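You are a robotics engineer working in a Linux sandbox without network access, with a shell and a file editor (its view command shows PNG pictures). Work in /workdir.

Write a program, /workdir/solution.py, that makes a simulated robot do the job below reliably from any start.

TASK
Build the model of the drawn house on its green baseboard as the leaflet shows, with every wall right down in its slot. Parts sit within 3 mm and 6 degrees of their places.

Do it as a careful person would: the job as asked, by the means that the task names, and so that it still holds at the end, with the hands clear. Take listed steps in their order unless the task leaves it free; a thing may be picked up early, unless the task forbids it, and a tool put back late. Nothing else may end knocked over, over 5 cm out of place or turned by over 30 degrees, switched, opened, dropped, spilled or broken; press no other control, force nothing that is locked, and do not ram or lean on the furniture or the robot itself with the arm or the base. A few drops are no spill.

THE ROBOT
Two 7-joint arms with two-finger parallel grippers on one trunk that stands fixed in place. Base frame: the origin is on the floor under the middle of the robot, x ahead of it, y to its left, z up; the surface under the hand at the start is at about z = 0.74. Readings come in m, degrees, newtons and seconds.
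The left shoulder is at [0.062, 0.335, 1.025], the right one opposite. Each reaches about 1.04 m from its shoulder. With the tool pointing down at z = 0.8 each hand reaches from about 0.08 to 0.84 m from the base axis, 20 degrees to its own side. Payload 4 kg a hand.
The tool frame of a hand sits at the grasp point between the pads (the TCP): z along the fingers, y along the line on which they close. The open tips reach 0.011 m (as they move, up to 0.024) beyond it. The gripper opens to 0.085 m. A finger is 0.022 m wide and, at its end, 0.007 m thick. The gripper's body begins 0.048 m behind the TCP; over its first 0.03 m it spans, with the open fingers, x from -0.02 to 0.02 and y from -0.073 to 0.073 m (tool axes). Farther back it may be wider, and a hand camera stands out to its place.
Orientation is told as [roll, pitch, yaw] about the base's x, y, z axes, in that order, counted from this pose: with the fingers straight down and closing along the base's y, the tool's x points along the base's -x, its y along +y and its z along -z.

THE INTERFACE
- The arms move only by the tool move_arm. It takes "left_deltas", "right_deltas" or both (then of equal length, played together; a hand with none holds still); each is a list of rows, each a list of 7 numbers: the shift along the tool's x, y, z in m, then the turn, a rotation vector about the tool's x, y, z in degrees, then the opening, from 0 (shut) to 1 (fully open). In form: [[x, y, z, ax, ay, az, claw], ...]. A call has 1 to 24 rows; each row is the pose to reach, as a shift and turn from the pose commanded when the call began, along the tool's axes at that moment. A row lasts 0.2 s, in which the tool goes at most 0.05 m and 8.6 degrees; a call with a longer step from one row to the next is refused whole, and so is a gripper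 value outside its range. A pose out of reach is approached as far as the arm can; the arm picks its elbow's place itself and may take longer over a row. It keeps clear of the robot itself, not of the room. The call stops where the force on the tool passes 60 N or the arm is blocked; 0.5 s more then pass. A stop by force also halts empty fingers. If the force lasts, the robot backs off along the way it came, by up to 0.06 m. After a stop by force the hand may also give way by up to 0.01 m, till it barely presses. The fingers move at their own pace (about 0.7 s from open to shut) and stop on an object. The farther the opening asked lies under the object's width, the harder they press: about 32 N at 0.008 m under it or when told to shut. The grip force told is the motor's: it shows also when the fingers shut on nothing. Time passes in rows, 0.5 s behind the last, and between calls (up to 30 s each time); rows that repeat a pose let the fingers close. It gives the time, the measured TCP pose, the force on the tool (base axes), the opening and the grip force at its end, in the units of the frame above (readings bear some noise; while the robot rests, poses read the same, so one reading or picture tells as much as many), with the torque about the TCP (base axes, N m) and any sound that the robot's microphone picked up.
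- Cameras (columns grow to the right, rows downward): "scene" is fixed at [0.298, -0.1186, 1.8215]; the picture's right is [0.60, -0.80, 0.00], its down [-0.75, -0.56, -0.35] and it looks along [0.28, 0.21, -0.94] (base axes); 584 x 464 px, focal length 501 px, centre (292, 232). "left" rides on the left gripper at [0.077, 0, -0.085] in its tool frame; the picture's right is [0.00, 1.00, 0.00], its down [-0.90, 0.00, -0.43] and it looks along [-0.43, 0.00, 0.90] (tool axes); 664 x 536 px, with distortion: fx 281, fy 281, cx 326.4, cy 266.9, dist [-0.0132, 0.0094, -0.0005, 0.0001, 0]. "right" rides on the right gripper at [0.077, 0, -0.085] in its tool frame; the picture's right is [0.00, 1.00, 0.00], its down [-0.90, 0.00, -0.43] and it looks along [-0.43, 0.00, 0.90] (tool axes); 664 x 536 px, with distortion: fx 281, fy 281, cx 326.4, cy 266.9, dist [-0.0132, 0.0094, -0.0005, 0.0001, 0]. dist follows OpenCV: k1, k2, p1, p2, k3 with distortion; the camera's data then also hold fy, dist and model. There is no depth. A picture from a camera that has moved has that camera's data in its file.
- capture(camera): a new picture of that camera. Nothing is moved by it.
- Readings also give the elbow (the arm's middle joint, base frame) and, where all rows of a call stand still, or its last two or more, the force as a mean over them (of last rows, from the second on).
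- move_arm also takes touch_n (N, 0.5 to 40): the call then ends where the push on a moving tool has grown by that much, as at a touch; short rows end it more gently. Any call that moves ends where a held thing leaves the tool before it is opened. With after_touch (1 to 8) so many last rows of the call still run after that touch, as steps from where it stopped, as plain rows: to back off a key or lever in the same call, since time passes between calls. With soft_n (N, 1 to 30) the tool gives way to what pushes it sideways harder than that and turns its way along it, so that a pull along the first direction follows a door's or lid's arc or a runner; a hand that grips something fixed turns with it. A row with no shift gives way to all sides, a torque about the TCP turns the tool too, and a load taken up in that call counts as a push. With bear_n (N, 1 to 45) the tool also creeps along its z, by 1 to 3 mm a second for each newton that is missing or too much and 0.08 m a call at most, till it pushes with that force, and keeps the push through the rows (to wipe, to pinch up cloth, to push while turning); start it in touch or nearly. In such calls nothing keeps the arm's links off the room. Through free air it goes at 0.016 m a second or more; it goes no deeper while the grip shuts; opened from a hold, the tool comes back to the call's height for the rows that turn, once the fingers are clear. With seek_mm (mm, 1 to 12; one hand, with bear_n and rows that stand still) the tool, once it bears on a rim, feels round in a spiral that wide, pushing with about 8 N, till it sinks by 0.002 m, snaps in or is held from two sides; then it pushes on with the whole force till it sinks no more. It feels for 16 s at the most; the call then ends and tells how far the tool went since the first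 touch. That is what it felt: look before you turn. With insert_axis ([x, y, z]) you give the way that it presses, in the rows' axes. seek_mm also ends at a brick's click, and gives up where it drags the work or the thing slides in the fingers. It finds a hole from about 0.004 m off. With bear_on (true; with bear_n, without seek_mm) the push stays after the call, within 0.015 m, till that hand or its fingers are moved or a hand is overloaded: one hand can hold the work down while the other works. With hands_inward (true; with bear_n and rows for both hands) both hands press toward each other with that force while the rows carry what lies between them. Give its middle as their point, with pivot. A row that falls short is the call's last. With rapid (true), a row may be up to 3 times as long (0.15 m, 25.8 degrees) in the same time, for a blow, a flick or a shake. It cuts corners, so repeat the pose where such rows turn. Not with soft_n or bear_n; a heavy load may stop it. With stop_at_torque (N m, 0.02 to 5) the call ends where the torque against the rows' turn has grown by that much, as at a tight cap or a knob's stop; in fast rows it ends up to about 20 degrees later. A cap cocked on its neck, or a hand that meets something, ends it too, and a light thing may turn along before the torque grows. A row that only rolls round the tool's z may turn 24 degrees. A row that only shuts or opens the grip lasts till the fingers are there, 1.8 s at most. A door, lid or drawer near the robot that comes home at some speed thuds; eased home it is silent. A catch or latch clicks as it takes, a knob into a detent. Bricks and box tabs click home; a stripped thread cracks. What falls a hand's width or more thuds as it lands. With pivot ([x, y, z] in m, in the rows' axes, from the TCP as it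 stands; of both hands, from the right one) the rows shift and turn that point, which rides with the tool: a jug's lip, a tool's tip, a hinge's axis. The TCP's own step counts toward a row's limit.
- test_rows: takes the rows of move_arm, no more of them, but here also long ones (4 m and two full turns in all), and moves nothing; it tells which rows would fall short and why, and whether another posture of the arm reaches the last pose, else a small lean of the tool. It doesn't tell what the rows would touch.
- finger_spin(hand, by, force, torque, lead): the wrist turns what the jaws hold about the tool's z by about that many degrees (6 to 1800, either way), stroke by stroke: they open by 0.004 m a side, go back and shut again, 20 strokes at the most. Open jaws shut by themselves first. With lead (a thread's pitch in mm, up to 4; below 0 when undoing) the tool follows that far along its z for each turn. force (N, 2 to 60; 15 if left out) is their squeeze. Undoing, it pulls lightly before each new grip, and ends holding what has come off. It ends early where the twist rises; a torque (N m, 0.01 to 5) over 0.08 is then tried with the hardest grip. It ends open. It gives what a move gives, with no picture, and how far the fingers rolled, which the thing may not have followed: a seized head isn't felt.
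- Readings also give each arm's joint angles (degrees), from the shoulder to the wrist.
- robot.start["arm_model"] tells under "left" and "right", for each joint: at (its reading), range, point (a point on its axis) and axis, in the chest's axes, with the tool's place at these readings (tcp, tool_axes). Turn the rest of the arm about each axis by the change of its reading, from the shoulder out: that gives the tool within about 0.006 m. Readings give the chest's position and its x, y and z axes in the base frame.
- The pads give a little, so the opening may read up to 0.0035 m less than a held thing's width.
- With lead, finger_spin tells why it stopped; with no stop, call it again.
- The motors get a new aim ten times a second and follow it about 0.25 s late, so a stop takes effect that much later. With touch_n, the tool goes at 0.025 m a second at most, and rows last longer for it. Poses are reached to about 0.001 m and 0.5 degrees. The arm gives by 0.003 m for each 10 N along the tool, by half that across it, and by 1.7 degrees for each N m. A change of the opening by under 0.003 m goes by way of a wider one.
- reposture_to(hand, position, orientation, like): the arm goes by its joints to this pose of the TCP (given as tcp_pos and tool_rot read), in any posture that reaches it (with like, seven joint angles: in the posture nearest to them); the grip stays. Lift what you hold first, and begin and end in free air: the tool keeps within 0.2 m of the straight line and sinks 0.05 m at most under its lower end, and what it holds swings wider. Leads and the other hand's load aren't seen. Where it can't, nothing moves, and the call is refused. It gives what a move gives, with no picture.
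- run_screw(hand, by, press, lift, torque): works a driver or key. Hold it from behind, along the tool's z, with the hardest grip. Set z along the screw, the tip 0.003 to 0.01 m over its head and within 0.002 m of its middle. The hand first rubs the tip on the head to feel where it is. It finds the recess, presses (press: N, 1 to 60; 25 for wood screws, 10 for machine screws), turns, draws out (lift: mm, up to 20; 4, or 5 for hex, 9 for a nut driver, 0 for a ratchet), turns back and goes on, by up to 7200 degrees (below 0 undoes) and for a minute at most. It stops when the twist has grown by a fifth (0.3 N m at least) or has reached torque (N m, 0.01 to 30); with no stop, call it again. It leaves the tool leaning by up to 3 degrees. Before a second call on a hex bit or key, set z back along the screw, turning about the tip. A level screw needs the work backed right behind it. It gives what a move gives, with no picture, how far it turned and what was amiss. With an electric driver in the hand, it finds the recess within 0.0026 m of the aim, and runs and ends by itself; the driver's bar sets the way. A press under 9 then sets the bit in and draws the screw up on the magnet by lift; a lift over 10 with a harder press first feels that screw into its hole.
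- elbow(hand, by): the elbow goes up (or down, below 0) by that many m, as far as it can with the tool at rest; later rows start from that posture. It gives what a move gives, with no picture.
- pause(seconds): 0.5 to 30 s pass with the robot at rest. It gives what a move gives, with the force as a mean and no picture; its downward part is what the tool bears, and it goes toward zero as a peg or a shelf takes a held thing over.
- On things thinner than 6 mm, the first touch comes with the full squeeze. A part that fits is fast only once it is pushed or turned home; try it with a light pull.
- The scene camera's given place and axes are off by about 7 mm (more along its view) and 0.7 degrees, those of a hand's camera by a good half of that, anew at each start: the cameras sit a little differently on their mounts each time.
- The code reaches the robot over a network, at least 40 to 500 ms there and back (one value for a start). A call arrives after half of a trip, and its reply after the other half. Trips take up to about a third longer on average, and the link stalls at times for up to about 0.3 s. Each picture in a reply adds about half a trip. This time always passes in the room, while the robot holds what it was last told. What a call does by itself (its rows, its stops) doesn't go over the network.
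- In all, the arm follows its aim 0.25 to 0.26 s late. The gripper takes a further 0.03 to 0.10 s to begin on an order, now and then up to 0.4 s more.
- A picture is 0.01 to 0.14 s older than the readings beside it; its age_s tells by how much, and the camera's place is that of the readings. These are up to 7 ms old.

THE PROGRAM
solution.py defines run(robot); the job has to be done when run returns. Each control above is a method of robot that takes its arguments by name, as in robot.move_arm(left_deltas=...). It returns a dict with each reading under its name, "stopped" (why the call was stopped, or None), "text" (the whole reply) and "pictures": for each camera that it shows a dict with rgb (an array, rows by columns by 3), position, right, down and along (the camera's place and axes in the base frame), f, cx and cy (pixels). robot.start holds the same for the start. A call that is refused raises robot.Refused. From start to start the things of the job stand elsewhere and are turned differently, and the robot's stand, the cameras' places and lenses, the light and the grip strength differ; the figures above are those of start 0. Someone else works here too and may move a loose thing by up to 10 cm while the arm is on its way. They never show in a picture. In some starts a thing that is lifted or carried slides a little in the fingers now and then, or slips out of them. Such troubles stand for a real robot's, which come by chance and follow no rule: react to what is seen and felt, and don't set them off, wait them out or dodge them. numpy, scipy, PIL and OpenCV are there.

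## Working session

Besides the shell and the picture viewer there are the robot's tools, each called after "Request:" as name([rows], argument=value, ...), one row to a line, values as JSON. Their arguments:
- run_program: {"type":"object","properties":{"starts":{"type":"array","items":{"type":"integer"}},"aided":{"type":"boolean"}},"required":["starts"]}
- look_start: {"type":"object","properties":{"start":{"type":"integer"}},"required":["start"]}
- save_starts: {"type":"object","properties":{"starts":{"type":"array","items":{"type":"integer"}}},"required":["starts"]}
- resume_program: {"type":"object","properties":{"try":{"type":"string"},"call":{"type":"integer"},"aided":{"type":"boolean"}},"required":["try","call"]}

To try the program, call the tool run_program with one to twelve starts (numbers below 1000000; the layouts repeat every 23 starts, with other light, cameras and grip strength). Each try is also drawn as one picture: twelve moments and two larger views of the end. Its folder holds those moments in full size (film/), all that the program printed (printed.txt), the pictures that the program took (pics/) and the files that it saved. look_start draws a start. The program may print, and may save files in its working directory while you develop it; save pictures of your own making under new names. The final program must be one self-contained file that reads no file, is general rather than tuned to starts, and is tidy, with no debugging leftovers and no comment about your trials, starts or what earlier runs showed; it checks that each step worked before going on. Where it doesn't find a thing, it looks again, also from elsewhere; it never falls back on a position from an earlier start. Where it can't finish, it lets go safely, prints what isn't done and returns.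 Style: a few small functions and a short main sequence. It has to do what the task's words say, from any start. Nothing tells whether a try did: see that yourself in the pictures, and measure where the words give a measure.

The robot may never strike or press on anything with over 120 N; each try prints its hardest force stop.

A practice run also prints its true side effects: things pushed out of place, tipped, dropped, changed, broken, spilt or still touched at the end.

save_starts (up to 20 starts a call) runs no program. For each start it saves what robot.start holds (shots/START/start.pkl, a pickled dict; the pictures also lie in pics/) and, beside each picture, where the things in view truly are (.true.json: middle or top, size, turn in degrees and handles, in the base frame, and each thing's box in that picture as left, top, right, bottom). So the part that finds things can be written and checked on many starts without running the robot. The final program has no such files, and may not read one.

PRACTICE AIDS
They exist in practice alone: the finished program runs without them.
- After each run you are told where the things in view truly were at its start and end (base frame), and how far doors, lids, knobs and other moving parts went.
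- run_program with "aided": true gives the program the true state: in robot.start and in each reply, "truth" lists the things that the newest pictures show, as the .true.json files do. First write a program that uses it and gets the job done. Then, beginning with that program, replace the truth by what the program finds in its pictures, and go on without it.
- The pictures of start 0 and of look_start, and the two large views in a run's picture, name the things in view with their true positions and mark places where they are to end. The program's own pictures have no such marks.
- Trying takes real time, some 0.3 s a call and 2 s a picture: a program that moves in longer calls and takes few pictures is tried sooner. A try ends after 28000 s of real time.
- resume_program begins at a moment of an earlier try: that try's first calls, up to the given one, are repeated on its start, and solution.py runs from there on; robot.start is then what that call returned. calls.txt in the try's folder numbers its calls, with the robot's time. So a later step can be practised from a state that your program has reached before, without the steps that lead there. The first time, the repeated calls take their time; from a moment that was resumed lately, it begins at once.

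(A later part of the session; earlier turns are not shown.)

View /workdir/tmp/a.png

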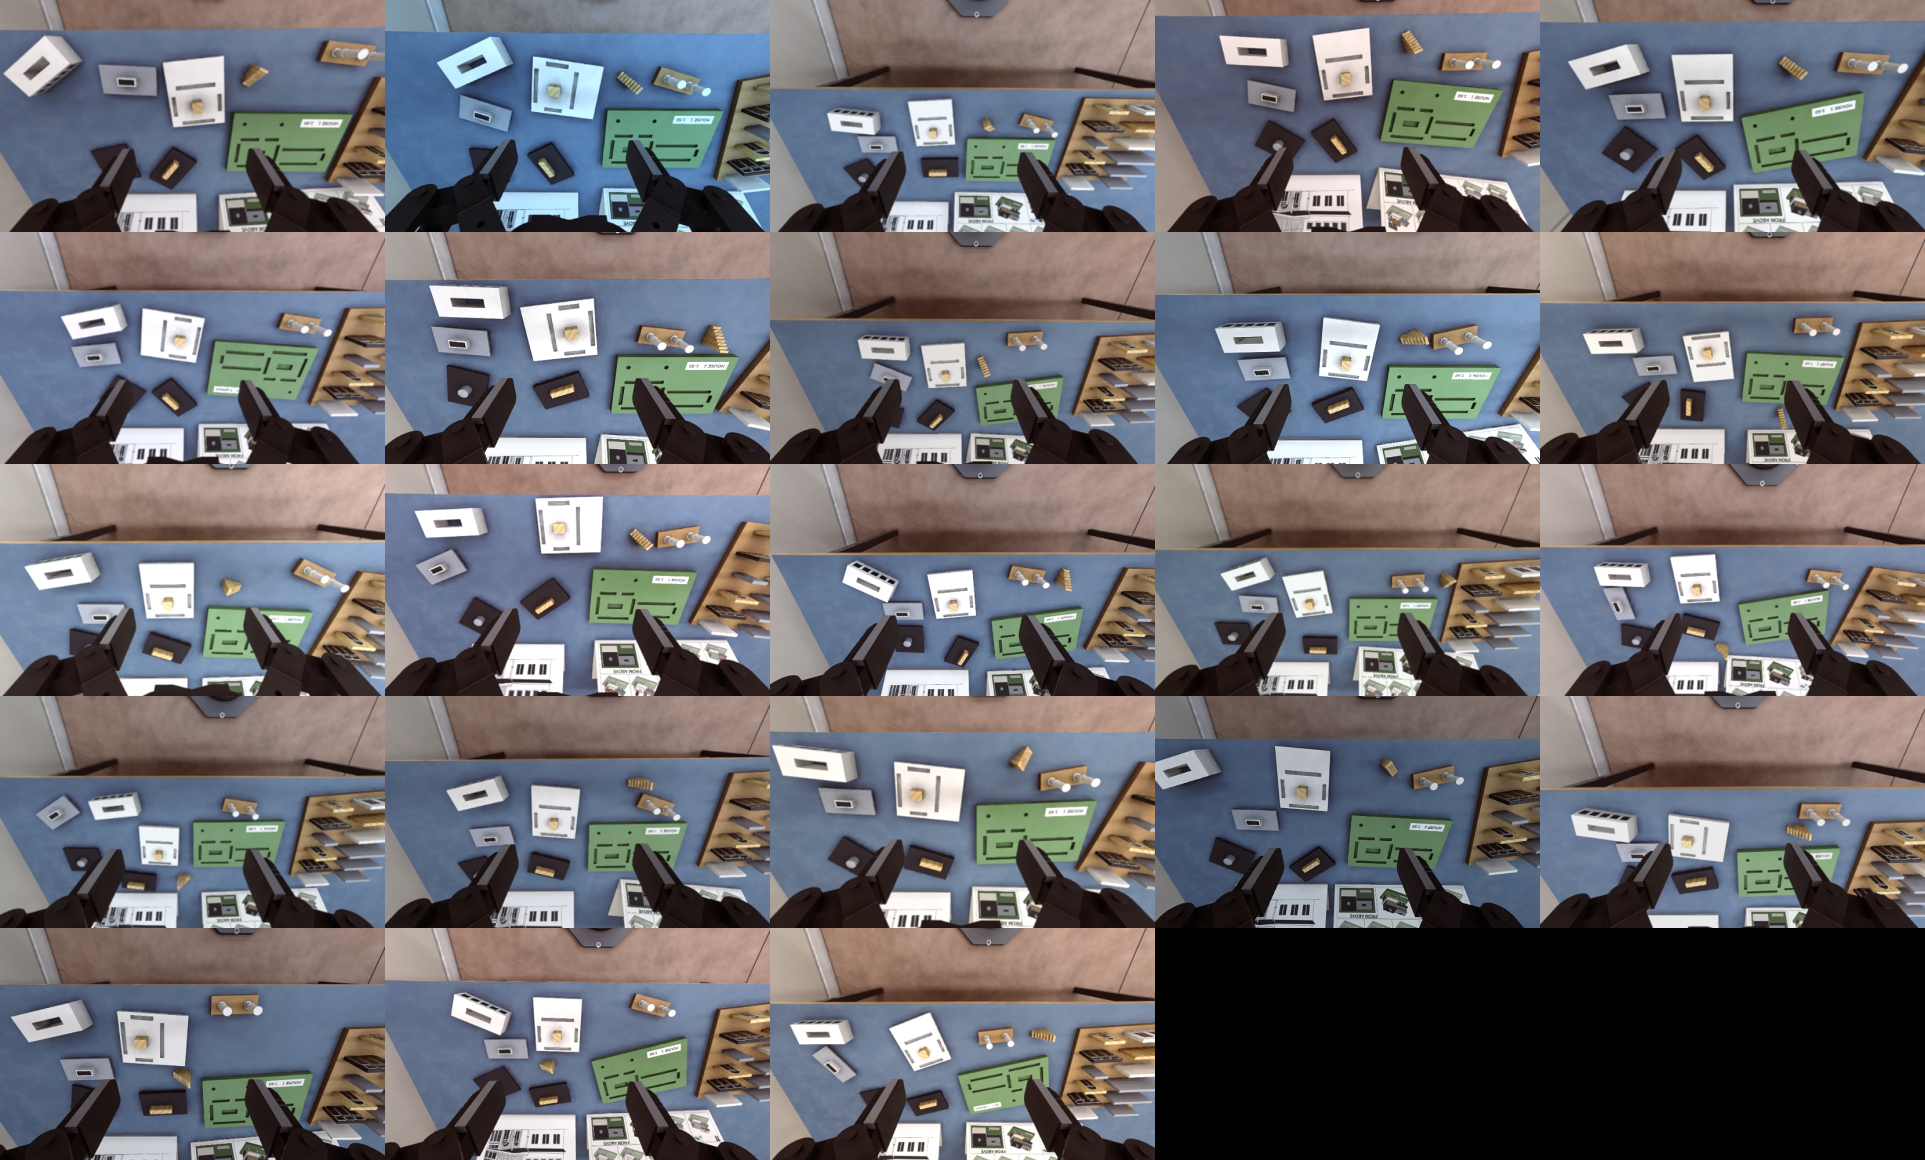

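```bash
cd /workdir && ls -la . tmp runs src && cat tmp/eng.py
```

```text
.:
total 44
drwxr-xr-x  8 agent agent 4096 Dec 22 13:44 .
drwxr-xr-x 22 root  root  4096 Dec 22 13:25 ..
drwxr-xr-x  2 agent agent 4096 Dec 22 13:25 pics
drwxr-xr-x  7 agent agent 4096 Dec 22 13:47 runs
drwxr-xr-x 25 agent agent 4096 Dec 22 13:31 shots
-rw-r--r--  1 agent agent 4256 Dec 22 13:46 solution.py
drwxr-xr-x  2 agent agent 4096 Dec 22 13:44 src
drwxr-xr-x  3 agent agent 4096 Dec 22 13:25 start0
drwxr-xr-x  2 agent agent 4096 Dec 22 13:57 tmp

runs:
total 28
drwxr-xr-x 7 agent agent 4096 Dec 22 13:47 .
drwxr-xr-x 8 agent agent 4096 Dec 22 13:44 ..
drwxr-xr-x 3 agent agent 4096 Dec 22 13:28 002_start1
drwxr-xr-x 4 agent agent 4096 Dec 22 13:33 004_start0
drwxr-xr-x 4 agent agent 4096 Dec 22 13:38 005_start4
drwxr-xr-x 4 agent agent 4096 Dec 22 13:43 006_start4
drwxr-xr-x 4 agent agent 4096 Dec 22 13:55 007_start4

src:
total 8
drwxr-xr-x 2 agent agent 4096 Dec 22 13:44 .
drwxr-xr-x 8 agent agent 4096 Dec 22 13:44 ..

tmp:
total 11288
drwxr-xr-x 2 agent agent    4096 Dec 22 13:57 .
drwxr-xr-x 8 agent agent    4096 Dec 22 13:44 ..
-rw-r--r-- 1 agent agent 2854286 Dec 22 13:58 a.png
-rw-r--r-- 1 agent agent 1941042 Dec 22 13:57 b.png
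-rw-r--r-- 1 agent agent    2363 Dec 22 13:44 ba1.py
-rw-r--r-- 1 agent agent    2462 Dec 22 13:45 ba2.py
-rw-r--r-- 1 agent agent    2058 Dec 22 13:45 ba3.py
-rw-r--r-- 1 agent agent    2934 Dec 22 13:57 ba4.py
-rw-r--r-- 1 agent agent    6606 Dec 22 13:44 eng.py
-rw-r--r-- 1 agent agent    2204 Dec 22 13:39 lib0.py
-rw-r--r-- 1 agent agent 3529103 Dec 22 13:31 m0.png
-rw-r--r-- 1 agent agent 3174866 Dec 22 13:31 m1.png
-rw-r--r-- 1 agent agent     749 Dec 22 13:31 mont.py
-rw-r--r-- 1 agent agent     664 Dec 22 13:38 sheet.py
-rw-r--r-- 1 agent agent    2426 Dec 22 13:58 t.py
-rw-r--r-- 1 agent agent     966 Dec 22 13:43 u.py
import numpy as np, cv2, pickle
from scipy.spatial.transform import Rotation as Rot
np.set_printoptions(suppress=True,precision=2,linewidth=200)
X,Y,Z=np.eye(3)
def pose(x=0.,y=0.,z=0.,yaw=0.,pitch=0.,roll=0.):
    T=np.eye(4); T[:3,:3]=Rot.from_euler('xyz',[roll,pitch,yaw],degrees=True).as_matrix(); T[:3,3]=x,y,z; return T
inv=np.linalg.inv
DOWN=pose(pitch=180)
def apply(T,p): return p@T[:3,:3].T+T[:3,3]
def unit(v): return v/(np.linalg.norm(v,axis=-1,keepdims=True)+1e-12)
class Shape:
    def __init__(s): s.rows=[]; s.boxes=[]
    def line(s,a,b,n1,n2,w1=99,w2=99,r=0):
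        n=max(1,int(np.linalg.norm(b-a)/2.5371+.3))
        for k in range(n): s.rows.append([*(a+(b-a)*(k+1)/(n+1)),*unit(b-a),*n1,*n2,w1,w2,r])
    def box(s,x,y,l,w,z0,z1):
        c=np.array([x,y,(z0+z1)/2]); h=np.array([l,w,z1-z0])/2; s.boxes.append((c,h)); E=np.eye(3)
        for i in range(3):
            j,k=(i+1)%3,(i+2)%3
            for a in (-1,1):
                for b in (-1,1):
                    m=c+a*h[j]*E[j]+b*h[k]*E[k]; s.line(m-h[i]*E[i],m+h[i]*E[i],a*E[j],b*E[k],2*h[k],2*h[j])
        return s
    def mark(s,x,y,l,w,z):
        P=np.array([[x-l/2,y-w/2,z],[x+l/2,y-w/2,z],[x+l/2,y+w/2,z],[x-l/2,y+w/2,z]])
        for a,b in zip(P,np.roll(P,-1,0)): s.line(a,b,Z,Z)
        return s
    def ring(s,x,y,d,z,h=None):
        for a in np.arange(0,6.28,.3927):
            n=np.array([np.cos(a),np.sin(a),0]); s.rows.append([*(np.array([x,y,z])+n*d/2),*np.cross(Z,n),*Z,*(n if h else Z),99,h or 99,0])
        return s
    def cyl(s,x,y,d,z0,z1,top=True):
        if top: s.ring(x,y,d,z1,z1-z0)
        s.boxes.append((np.array([x,y,(z0+z1)/2]),np.array([d*.35,d*.35,(z1-z0)/2])))
        for r in (-d/2,d/2): s.line(np.array([x,y,z0]),np.array([x,y,z1]),Z,-Z,r=r)
        return s
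    def done(s):
        R=np.array(s.rows); s.p,s.t,s.n1,s.n2=R[:,:3],R[:,3:6],R[:,6:9],R[:,9:12]; s.w1,s.w2,s.r=R[:,12:].T
        s.real=~(s.inside(s.p+.2*(s.n1-s.n2))|s.inside(s.p+.2*(s.n2-s.n1)))|(s.n1==s.n2).all(1)|(s.r!=0)
        return s
    def inside(s,p): return np.any([(abs(p-c)<h).all(1) for c,h in s.boxes],0)
    def blocks(s,p,eye,grow=-.1):
        d=eye-p; d=np.where(abs(d)<1e-9,1e-9,d); out=np.zeros(len(p),bool)
        for c,h in s.boxes:
            a,b=(c-h-grow-p)/d,(c+h+grow-p)/d
            out|=np.maximum(np.minimum(a,b).max(1),0)<np.minimum(np.maximum(a,b).min(1),1)
        return out
    def points(s,eye): return s.p+s.r[:,None]*unit(np.cross(s.t,eye-s.p))
class View:
    def __init__(s,l,src='cam'):
        p=l['pic']; s.side=l['side']; s.pic=p; s.rgb=cv2.GaussianBlur(p['rgb'].astype('f4'),(0,0),.7)
        s.rep=np.eye(4); s.rep[:3,:3]=Rot.from_matrix(np.c_[p['right'],p['down'],p['along']]).as_matrix(); s.rep[:3,3]=p['position']*1e3
        r=l['r']; a=r[s.side+'_tool_rot']; s.tool=pose(*np.array(r[s.side+'_tcp_pos'])*1e3,a[2],a[1],a[0])@DOWN
        if src=='tool': s.rep=s.tool@pose(76.9,0,-84.5,90,0,-25.5)
        s.cam=s.rep; s.k=np.zeros(5)
        s.mask=np.zeros(p['rgb'].shape[:2],'u1'); s.mask[6:-6,6:-6]=1
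        cv2.fillPoly(s.mask,[np.array([[0,440],[80,370],[190,295],[270,295],[265,440],[400,440],[400,295],[480,295],[590,370],[664,440],[664,536],[0,536]])],0)
    def project(s,P):
        p=s.pic; x=apply(inv(s.cam),P); z=np.maximum(x[...,2],1); a,b=x[...,0]/z,x[...,1]/z
        k1,k2,p1,p2,_=p['dist']; r=a*a+b*b; g=1+(k1+s.k[3])*r+k2*r*r; f=p['f']+s.k[0]
        return np.stack([f*(a*g+2*p1*a*b+p2*(r+2*a*a))+p['cx']+s.k[1],(f+s.k[4])*(b*g+p1*(r+2*b*b)+2*p2*a*b)+p['cy']+s.k[2]],-1)
def hits(v,sh,T,reach,others=()):
    eye=apply(inv(T),v.cam[:3,3]); p=sh.points(eye); f1,f2=((eye-p)*sh.n1).sum(1)>0,((eye-p)*sh.n2).sum(1)>0
    pr=lambda q:v.project(apply(T,q)); uv=pr(p); t=pr(p+sh.t*.1)-uv; tl=np.linalg.norm(t,axis=1)*10; t=unit(t); n=t[:,::-1]*[1,-1]
    ok=sh.real&(f1|f2|(sh.r!=0))&~sh.blocks(p,eye)&(tl>.25)
    for f,m,w in ((f1,sh.n2,sh.w1),(f2,sh.n1,sh.w2)):
        wd=abs(((pr(p-m*.1)-uv)*n).sum(1))*10*w; ok&=~(f&(wd>.5)&(wd<3.5)&(w!=99))
    for so,To in others: ok&=~so.blocks(apply(inv(To)@T,p),apply(inv(To),v.cam[:3,3]),1.5)
    ij=np.clip(uv,0,[663,535]).astype(int); ok&=v.mask[ij[:,1],ij[:,0]]>0
    idx=np.flatnonzero(ok)
    if not len(idx): return idx,np.zeros((0,2)),np.zeros((0,2)),np.zeros(0),uv[idx]
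    uv,n,t=uv[idx],n[idx],t[idx]; st=np.arange(-reach-1,reach+1.01,.5)
    g=uv[:,None]+n[:,None]*st[:,None]
    prof=sum(cv2.remap(v.rgb,(g+t[:,None]*o).astype('f4'),None,cv2.INTER_CUBIC,borderMode=cv2.BORDER_REPLICATE) for o in (-1,0,1))/3
    sl=np.linalg.norm(prof[:,2:]-prof[:,:-2],axis=2); a,b,c=sl[:,:-2],sl[:,1:-1],sl[:,2:]; st=st[2:-2]
    sc=np.where((b>a)&(b>=c)&(b>4),np.sqrt(b)*np.exp(-(st/reach)**2),0); k=sc.argmax(1); i=np.arange(len(k)); a,b,c=a[i,k],b[i,k],c[i,k]
    d=st[k]+.25*(a-c)/np.minimum(a-2*b+c,-1e-6); good=sc[i,k]>0
    return idx[good],n[good],(uv+n*d[:,None])[good],np.minimum(b/15,1)[good],uv
def solve(P,free,build,views,sched=(8,8,5,5,3,3,2,2),verbose=True,prior={}):
    """P: dict of params; build(P)-> [(shape,T)] and sets the views' cameras"""
    for reach in sched:
        objs=build(P); H=[]
        for vi,v in enumerate(views):
            for oi,(sh,T) in enumerate(objs):
                h=hits(v,sh,T,reach,[o for k,o in enumerate(objs) if k!=oi])
                if len(h[0])>5: H.append((vi,oi,h))
        def res(P):
            objs=build(P); out=[]
            for vi,oi,(idx,n,tg,w,_) in H:
                v=views[vi]; sh,T=objs[oi]; out.append(((v.project(apply(T,sh.points(apply(inv(T),v.cam[:3,3]))[idx]))-tg)*n).sum(1))
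            return np.concatenate(out)
        r=res(P); w0=np.concatenate([h[2][3] for h in H]); J=np.stack([(res({**P,k:P[k]+1e-5})-r)/1e-5 for k in free],1); dx=np.zeros(len(free))
        lam=np.array([1/prior.get(k,30)**2 for k in free]); x0=np.array([P[k] if k in prior else 0 for k in free])
        for _ in range(8):
            e=r+J@dx; w=w0/(1+(e/(reach*.2))**2); dx=-np.linalg.solve((J.T*w)@J+np.diag(lam),(J.T*w)@r+lam*x0)
        for k,d in zip(free,dx): P[k]+=d
    build(P); e=r+J@dx
    if verbose: print('n',len(e),'med',np.median(abs(e)).round(3),'in.5',(abs(e)<.5).mean().round(2))
    return P
def draw(v,objs,scale=1):
    im=cv2.resize(v.pic['rgb'],None,fx=scale,fy=scale,interpolation=cv2.INTER_CUBIC)
    for oi,(sh,T) in enumerate(objs):
        for u in hits(v,sh,T,2,[o for k,o in enumerate(objs) if k!=oi])[4]: cv2.circle(im,tuple((((u+.5)*scale-.5)*16).astype(int)),12,(255,0,0),-1,cv2.LINE_AA,4)
    return im
def show(P,pre): print(' '.join(f'{k[len(pre):]}={v:.2f}' for k,v in P.items() if k.startswith(pre)))
```

```bash
cd /workdir && cat tmp/lib0.py && cat tmp/sheet.py && cat solution.py | tail -120
```

```text
import numpy as np, pickle, cv2
from scipy.spatial.transform import Rotation as Rot
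np.set_printoptions(suppress=True,precision=4,linewidth=200)
DOWN=np.diag([-1.,1,-1])
def rpy(r,p,y): return Rot.from_euler('xyz',[r,p,y],degrees=True).as_matrix()@DOWN
LOG=[]
class Arm:
    def __init__(s,robot,side):
        s.robot,s.side=robot,side; s.read(robot.start); s.claw=min(1,s.r[side+'_finger_gap']/.085); s.p,s.R=s.mp,s.mR
    def read(s,r):
        s.r=r; s.mp=np.array(r[s.side+'_tcp_pos']); s.mR=rpy(*r[s.side+'_tool_rot']); return r
    def rows(s,p,R,step=.045,turn=8):
        d=s.R.T@(np.array(p)-s.p); w=Rot.from_matrix(s.R.T@R).as_rotvec(degrees=True)
        n=max(1,int(np.ceil(max(np.linalg.norm(d)/step,np.linalg.norm(w)/turn))))
        return [[*(d*k/n),*(w*k/n),s.claw] for k in range(1,n+1)]
    def go(s,p=None,R=None,step=.045,claw=None,hold=0,**kw):
        R=s.R if R is None else R; p=s.p if p is None else np.array(p,float)
        if claw is not None: s.claw=claw
        for _ in range(6):
            rows=s.rows(p,R,step); rows+=rows[-1:]*hold
            r=s.read(s.robot.move_arm(**{s.side+'_deltas':[[float(x) for x in w] for w in rows[:24]]},**kw))
            w=rows[:24][-1]; s.p,s.R=s.p+s.R@w[:3],s.R@Rot.from_rotvec(w[3:6],degrees=True).as_matrix()
            if len(rows)<=24 or r['stopped']: break
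        s.say()
        if r['stopped'] or 'out of reach' in r['text']: s.p,s.R=s.mp,s.mR
        return r
    def say(s):
        r=s.r;S=s.side
        ex=[l for l in r['text'].split('\n') if not l.startswith(('t:','left_','right_','chest','left joints','right joints'))]
        print(S[0],r['t'],s.mp,'err',np.round((s.mp-s.p)*1e3,1),np.round(Rot.from_matrix(s.mR@s.R.T).as_rotvec(degrees=True),1),'F',r[S+'_ft_force'],'gap',r[S+'_finger_gap'],r[S+'_finger_force'],np.round(r[S+'_joint angles']),ex)
    def cap(s,tag=''):
        r=s.robot.capture(camera=s.side); LOG.append(dict(tag=tag,side=s.side,pic=r['pictures'][s.side],r={k:v for k,v in s.r.items() if k!='pictures'},keys=list(r))); return r
    def repost(s,p,y,like):
        s.read(s.robot.reposture_to(hand=s.side,position=p,orientation=[0,0,y],like=like)); s.p,s.R=np.array(p,float),rpy(0,0,y); s.say()
import pickle,cv2,sys,numpy as np
def sheet(ims,cols,scale,out):
    ims=[cv2.resize(np.ascontiguousarray(i),None,fx=scale,fy=scale,interpolation=cv2.INTER_AREA if scale<1 else cv2.INTER_CUBIC) for i in ims]
    while len(ims)%cols: ims.append(ims[0]*0)
    cv2.imwrite(out,np.vstack([np.hstack(ims[r:r+cols]) for r in range(0,len(ims),cols)])[:,:,::-1])
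if __name__=='__main__':
    L=pickle.load(open(sys.argv[1]+'/log.pkl','rb'))
    idx=eval(sys.argv[2]); ims=[]
    for i in idx:
        im=L[i]['pic']['rgb'].copy(); cv2.putText(im,f"{i} {L[i]['tag']}",(5,30),0,1,(255,255,0),2); ims.append(im)
    sheet(ims,int(sys.argv[3]),float(sys.argv[4]),'tmp/a.png')
import numpy as np, pickle, cv2
from scipy.spatial.transform import Rotation as Rot
np.set_printoptions(suppress=True,precision=4,linewidth=200)
DOWN=np.diag([-1.,1,-1])
def rpy(r,p,y): return Rot.from_euler('xyz',[r,p,y],degrees=True).as_matrix()@DOWN
LOG=[]
class Arm:
    def __init__(s,robot,side):
        s.robot,s.side=robot,side; s.read(robot.start); s.claw=min(1,s.r[side+'_finger_gap']/.085); s.p,s.R=s.mp,s.mR
    def read(s,r):
        s.r=r; s.mp=np.array(r[s.side+'_tcp_pos']); s.mR=rpy(*r[s.side+'_tool_rot']); return r
    def rows(s,p,R,step=.045,turn=8):
        d=s.R.T@(np.array(p)-s.p); w=Rot.from_matrix(s.R.T@R).as_rotvec(degrees=True)
        n=max(1,int(np.ceil(max(np.linalg.norm(d)/step,np.linalg.norm(w)/turn))))
        return [[*(d*k/n),*(w*k/n),s.claw] for k in range(1,n+1)]
    def go(s,p=None,R=None,step=.045,claw=None,hold=0,**kw):
        R=s.R if R is None else R; p=s.p if p is None else np.array(p,float)
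        if claw is not None: s.claw=claw
        for _ in range(6):
            rows=s.rows(p,R,step); rows+=rows[-1:]*hold
            r=s.read(s.robot.move_arm(**{s.side+'_deltas':[[float(x) for x in w] for w in rows[:24]]},**kw))
            w=rows[:24][-1]; s.p,s.R=s.p+s.R@w[:3],s.R@Rot.from_rotvec(w[3:6],degrees=True).as_matrix()
            if len(rows)<=24 or r['stopped']: break
        s.say()
        if r['stopped'] or 'out of reach' in r['text']: s.p,s.R=s.mp,s.mR
        return r
    def say(s):
        r=s.r;S=s.side
        ex=[l for l in r['text'].split('\n') if not l.startswith(('t:','left_','right_','chest','left joints','right joints'))]
        print(S[0],r['t'],s.mp,'err',np.round((s.mp-s.p)*1e3,1),np.round(Rot.from_matrix(s.mR@s.R.T).as_rotvec(degrees=True),1),'F',r[S+'_ft_force'],'gap',r[S+'_finger_gap'],r[S+'_finger_force'],np.round(r[S+'_joint angles']),ex)
    def cap(s,tag=''):
        r=s.robot.capture(camera=s.side); LOG.append(dict(tag=tag,side=s.side,pic=r['pictures'][s.side],r={k:v for k,v in s.r.items() if k!='pictures'},keys=list(r))); return r
    def repost(s,p,y,like):
        s.read(s.robot.reposture_to(hand=s.side,position=p,orientation=[0,0,y],like=like)); s.p,s.R=np.array(p,float),rpy(0,0,y); s.say()
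def run(robot):
  try:
    L,R=Arm(robot,'left'),Arm(robot,'right')
    def at(o,x,y):
        a=np.radians(o[2]); return np.array([o[0]+x*np.cos(a)-y*np.sin(a),o[1]+x*np.sin(a)+y*np.cos(a)])/1e3
    def pick(A,xy,z,yaw,op,tag):
        print('pick',tag)
        A.go([*xy,.93],rpy(0,0,yaw),claw=op); A.go([*xy,z+.03]); A.cap(tag+' above'); A.go([*xy,z],step=.005,touch_n=6); A.go(claw=0); A.go(hold=2); A.cap(tag+' grip')
        A.go([*xy,z+.015],step=.003,hold=2); A.go([*xy,.95],hold=2); A.cap(tag+' held')
    def back(A,xy,z,yaw,op):
        A.go([*xy,.95],rpy(0,0,yaw)); A.go([*xy,z+.012]); A.go([*xy,z-.002],step=.001,touch_n=4); A.go(claw=op); A.go([*xy,.93])
    R.go([.5,-.3,1.05],rpy(0,0,-90)); R.go([.5,-.3,1.05],rpy(0,0,180));R.go([.5,-.3,1.05],rpy(0,0,90)); R.go([.5,-.12,1.0],rpy(0,-65,90))
    L.go([.45,.3,1.05],rpy(0,0,90))
    rack=(561.77,261.86,-97.05)
    for tag,xy,z,yaw,op in [('ww',at(rack,-45.1,-125),.812,83,.3),('tg',at(rack,76.8,-75),.812,83,.3),('col',at((451.37,29.32,-93.93),-25.6,0),.812,86,.35),('stairs',at((456.28,-112.36,52.32),9,0),.794,52.3,.4)]:
        pick(L,xy,z,yaw,op,tag); L.go([.5,.0,1.02],rpy(0,0,yaw)); R.cap(tag); L.go([.5,.0,1.02],rpy(0,0,180)); R.cap(tag); L.go([.5,-.02,1.02],rpy(40,0,180)); R.cap(tag);L.cap(tag+' later'); back(L,xy,z,yaw,op)
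    L.go([.45,.3,1.05],rpy(0,0,180)); L.go([.45,.3,1.05],rpy(0,0,-90)); R.go([.5,-.3,1.05],rpy(0,0,120)); L.go([.5,.12,1.0],rpy(0,-65,-90))
    for tag,xy,z,yaw,op in [('roof',at((664.35,-486.04,-46),0,0),.778,134,.5),('wroof',at((542.52,-432.44,-88.11),1,0),.778,91.9,.4),('storey',at((456.45,-457.84,-76),0,0),.778,104,.85),('wdeck',at((684.62,-304.7,34.55),6.7,9),.783,-145.45,.4),('deck',at((505.24,-281.44,-89.31),0,22),.784,-179.3,.5)]:
        pick(R,xy,z,yaw,op,tag); R.go([.5,-.01,1.0],rpy(0,0,180)); L.cap(tag); R.go([.5,-.0,1.0],rpy(-60,0,180)); L.cap(tag); R.go([.5,-.0,1.0],rpy(0,-55,90)); L.cap(tag); R.go([.5,-.01,1.0],rpy(0,0,90)); L.cap(tag); R.cap(tag+' later');back(R,xy,z,yaw,op)
  finally:
    pickle.dump(LOG,open('log.pkl','wb'))
```

View /workdir/start0/pics/000_scene.png

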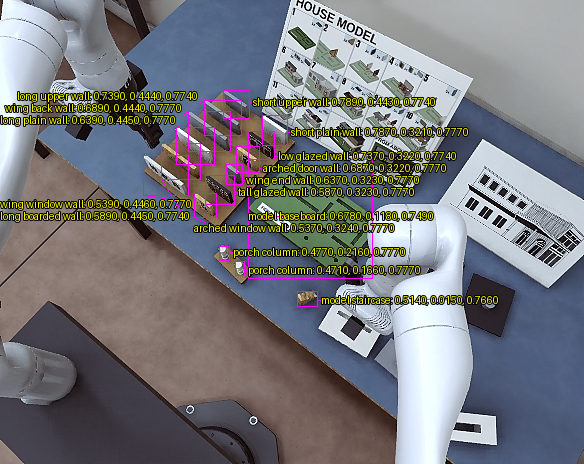

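```bash
cd /workdir && python tmp/sheet.py runs/005_start4 "[0,3,11,13,17,23]" 3 0.9 && cp tmp/a.png tmp/b.png && python tmp/sheet.py runs/006_start4 "[0,6,12,18,24,30]" 3 0.9
```

```text
(no output)
```

View /workdir/tmp/b.png

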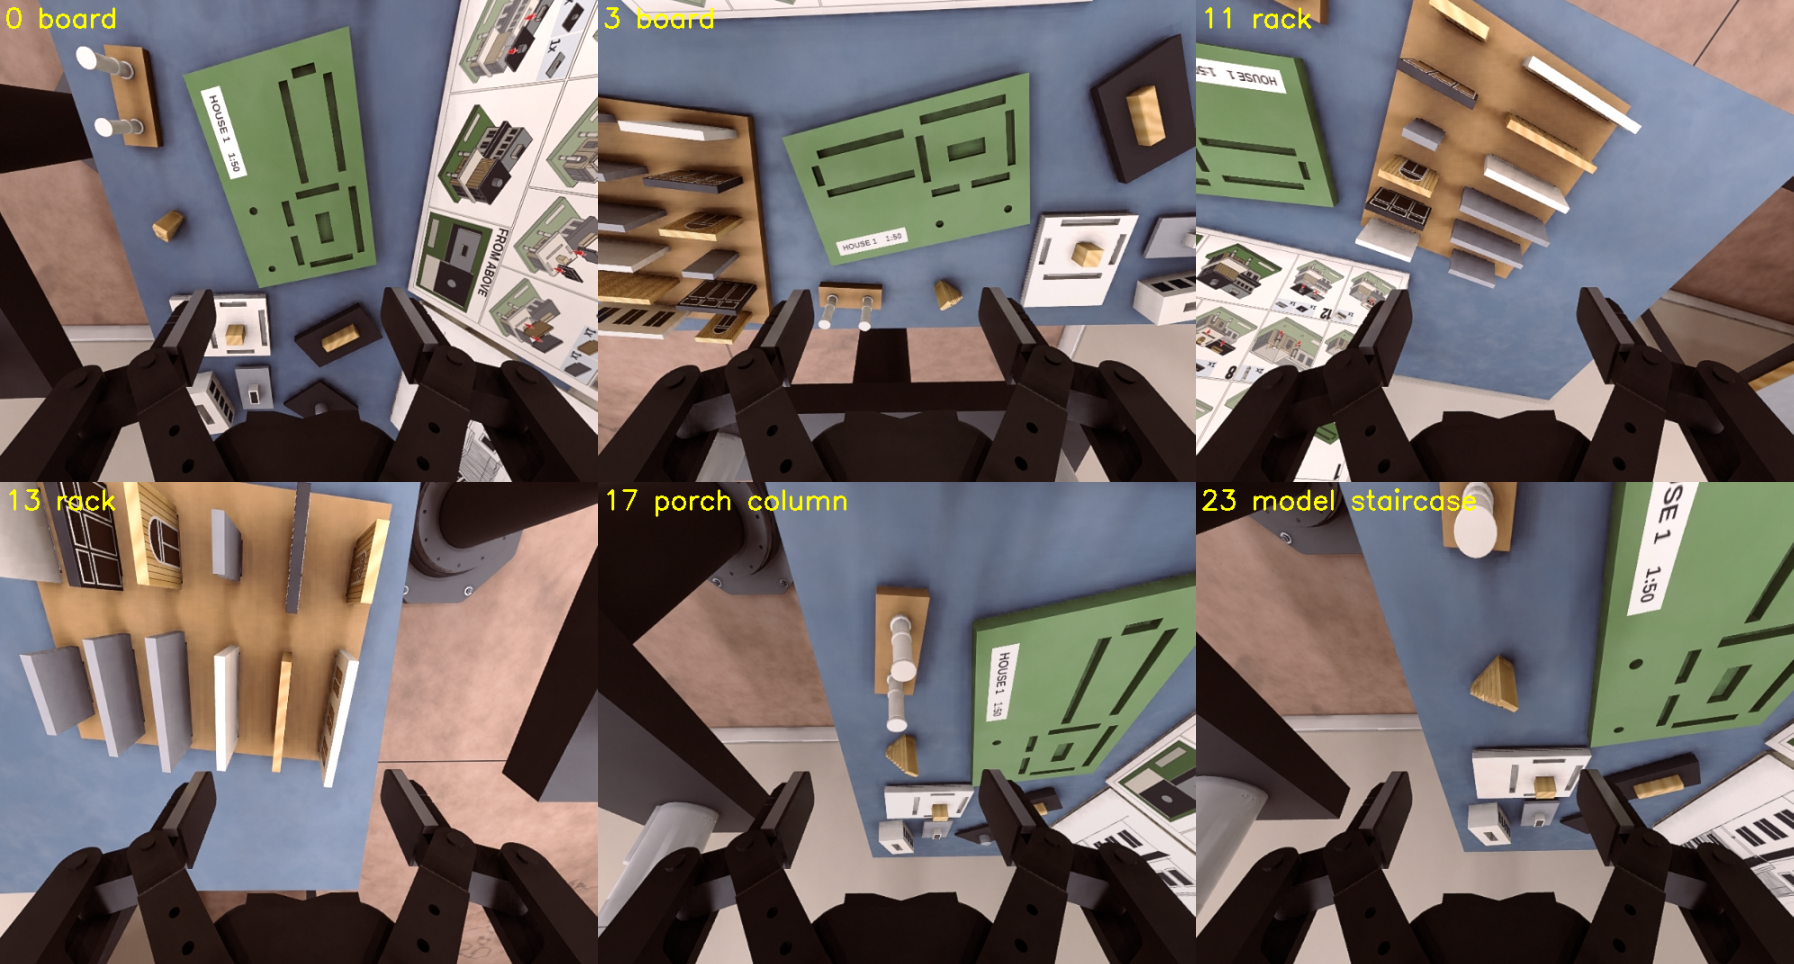

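View /workdir/tmp/a.png

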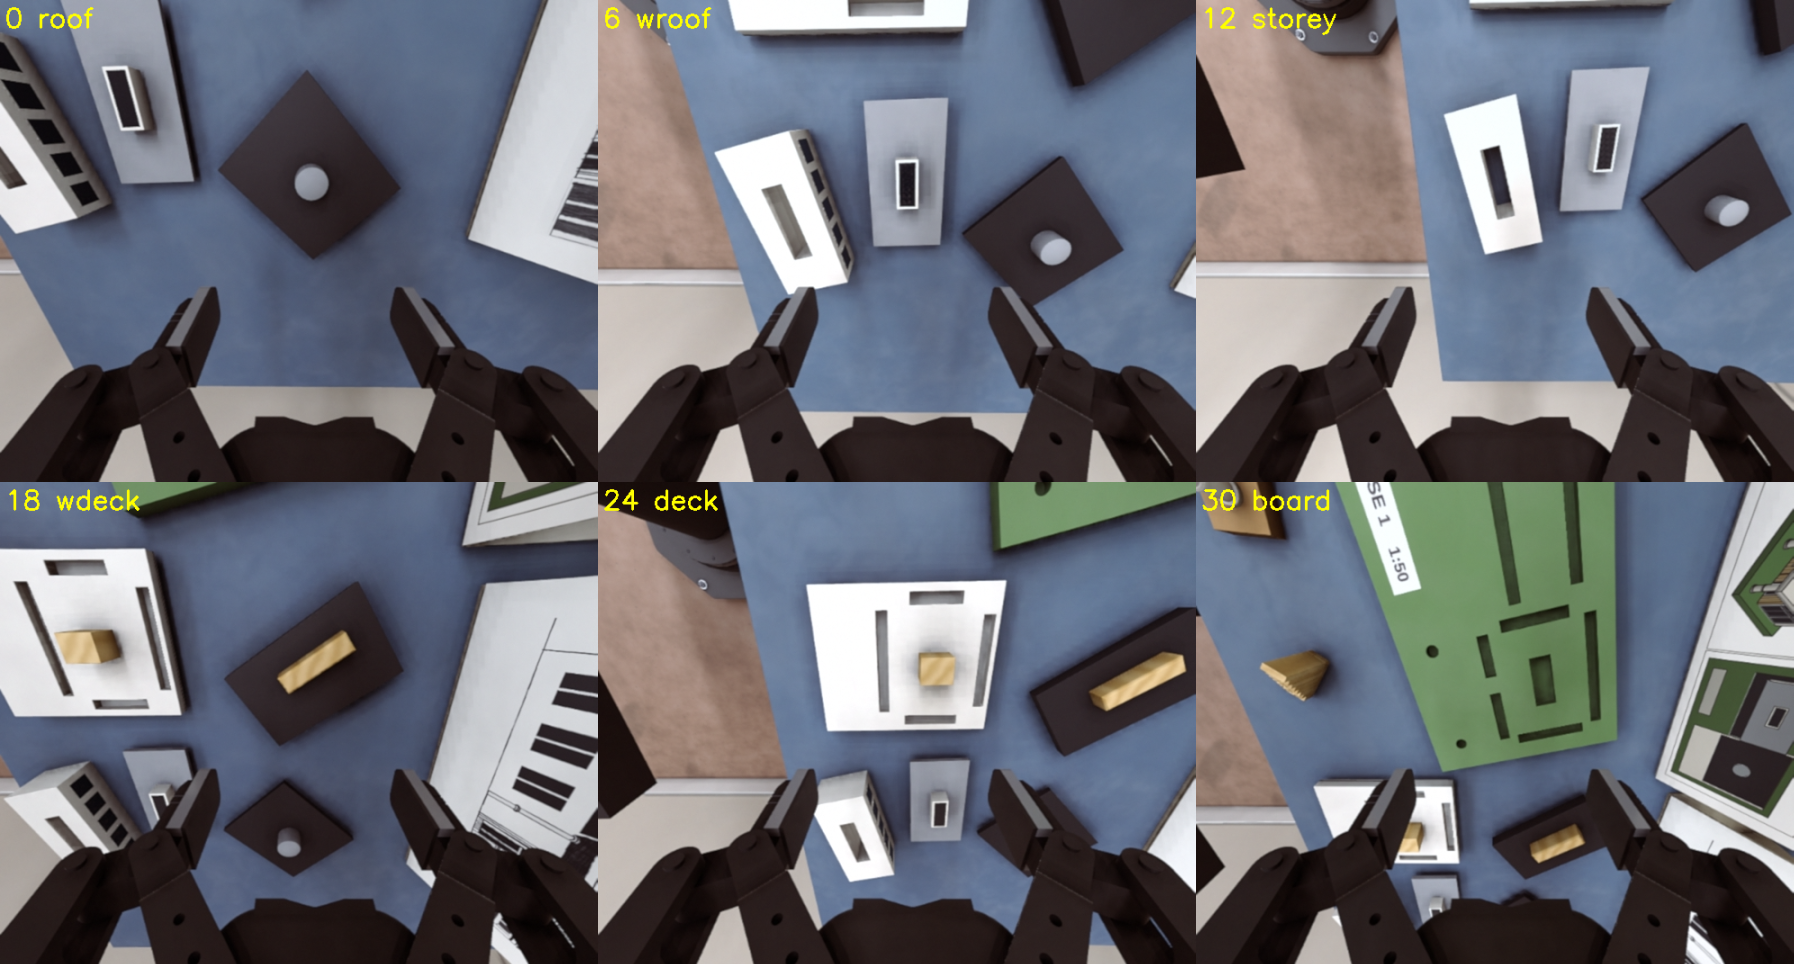

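```bash
cd /workdir && ls shots/0 shots/0/pics && python - <<'E'
import json,glob,pickle
t=json.load(open(glob.glob('shots/0/pics/*scene*.true.json')[0]))
print(json.dumps(t)[:1200])
s=pickle.load(open('shots/0/start.pkl','rb'))
print(s.keys()); print(s['arm_model']['left']); print(s['text'][:1500])
E
```

```text
shots/0:
pics
start.pkl

shots/0/pics:
000_left.json
000_left.png
000_left.true.json
000_right.json
000_right.png
000_right.true.json
000_scene.json
000_scene.png
000_scene.true.json
{"time_s": 0.0, "things": [{"name": "model baseboard", "centre": [0.678, 0.118, 0.749], "size": [0.26, 0.164, 0.018], "yaw": -91.0, "tilt": 0, "foot_top_z": [0.74, 0.758], "box": [248, 159, 372, 278]}, {"name": "arched door wall", "centre": [0.687, 0.322, 0.777], "size": [0.057, 0.008, 0.061], "yaw": -91.0, "tilt": 0, "foot_top_z": [0.747, 0.808], "box": [236, 146, 259, 172]}, {"name": "arched window wall", "centre": [0.537, 0.324, 0.777], "size": [0.046, 0.008, 0.061], "yaw": -91.0, "tilt": 0, "foot_top_z": [0.747, 0.808], "box": [194, 193, 216, 217]}, {"name": "tall glazed wall", "centre": [0.587, 0.323, 0.777], "size": [0.07, 0.008, 0.061], "yaw": -91.0, "tilt": 0, "foot_top_z": [0.747, 0.808], "box": [205, 175, 234, 204]}, {"name": "short plain wall", "centre": [0.787, 0.321, 0.777], "size": [0.07, 0.008, 0.061], "yaw": -91.0, "tilt": 0, "foot_top_z": [0.747, 0.808], "box": [262, 115, 287, 145]}, {"name": "long plain wall", "centre": [0.639, 0.445, 0.777], "size": [0.104, 0.008, 0.061], "yaw": -91.0, "tilt": 0, "foot_top_z": [0.747, 0.808], "box": [176, 127, 214, 164]}, {"name": "wing end wall", "centre": [0.637, 0.323, 0.777], "size": [0.034, 0.008, 0.061], "yaw": -91.0, "tilt
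dict_keys(['stopped', 'text', 't', 'left_tcp_pos', 'left_tool_rot', 'left_ft_force', 'left_torque', 'left_finger_gap', 'left_finger_force', 'left_joint angles', 'left_elbow', 'right_tcp_pos', 'right_tool_rot', 'right_ft_force', 'right_torque', 'right_finger_gap', 'right_finger_force', 'right_joint angles', 'right_elbow', 'chest position', 'chest axes', 'pictures', 'arm_model'])
{'at': [26.37, 27.83, 58.99, 81.26, -23.72, 84.04, -147.97], 'range': [[-175.0, 175.0], [-126.0, 126.0], [-175.0, 175.0], [2.0, 145.0], [-175.0, 175.0], [-117.0, 117.0], [-175.0, 175.0]], 'point': [[0.06, 0.33, -0.1284], [0.0624, 0.3348, 0.0], [0.1532, 0.2969, 0.186], [0.2441, 0.2482, 0.3695], [0.4227, 0.353, 0.3455], [0.5121, 0.4087, 0.3345], [0.5123, 0.4086, 0.1671]], 'axis': [[0.0, 0.0, -1.0], [0.4442, 0.8959, 0.0], [0.4183, -0.2074, 0.8843], [-0.4502, 0.7982, 0.4001], [0.8433, 0.5274, -0.1033], [-0.5303, 0.8478, 0.0], [0.0004, 0.0002, -1.0]], 'slides': [False, False, False, False, False, False, False], 'tcp': [0.5124, 0.4087, 0.025], 'tool_axes': [[-1.0, 0.0, -0.0004], [0.0, 1.0, 0.0002], [0.0004, 0.0002, -1.0]]}
t: 0.0
left_tcp_pos: [0.5124, 0.4087, 1.0497]
left_tool_rot: [0.0, 0.0, 0.0]
left_ft_force: [-0.2, -0.4, 0.5]
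left_torque: [0.02, 0.03, -0.02]
left_finger_gap: 0.0853
left_finger_force: 0.1
left_joint angles: [26.4, 27.8, 59.0, 81.3, -23.7, 84.0, -148.0]
left_elbow: [0.2424, 0.2457, 1.3942]
right_tcp_pos: [0.5328, -0.1077, 0.9956]
right_tool_rot: [0.1, -0.1, 0.0]
right_ft_force: [0.2, -0.1, 0.0]
right_torque: [0.02, -0.01, -0.02]
right_finger_gap: 0.0851
right_finger_force: 0.0
right_joint angles: [9.4, 34.2, -28.3, 72.8, 15.9, 76.8, 142.9]
right_elbow: [0.2925, -0.299, 1.374]
chest position: [-0.0001, -0.0001, 1.0247]
chest axes: [[1.0, 0.0, 0.0], [0.0, 1.0, 0.0], [0.0, 0.0, 1.0]]
```

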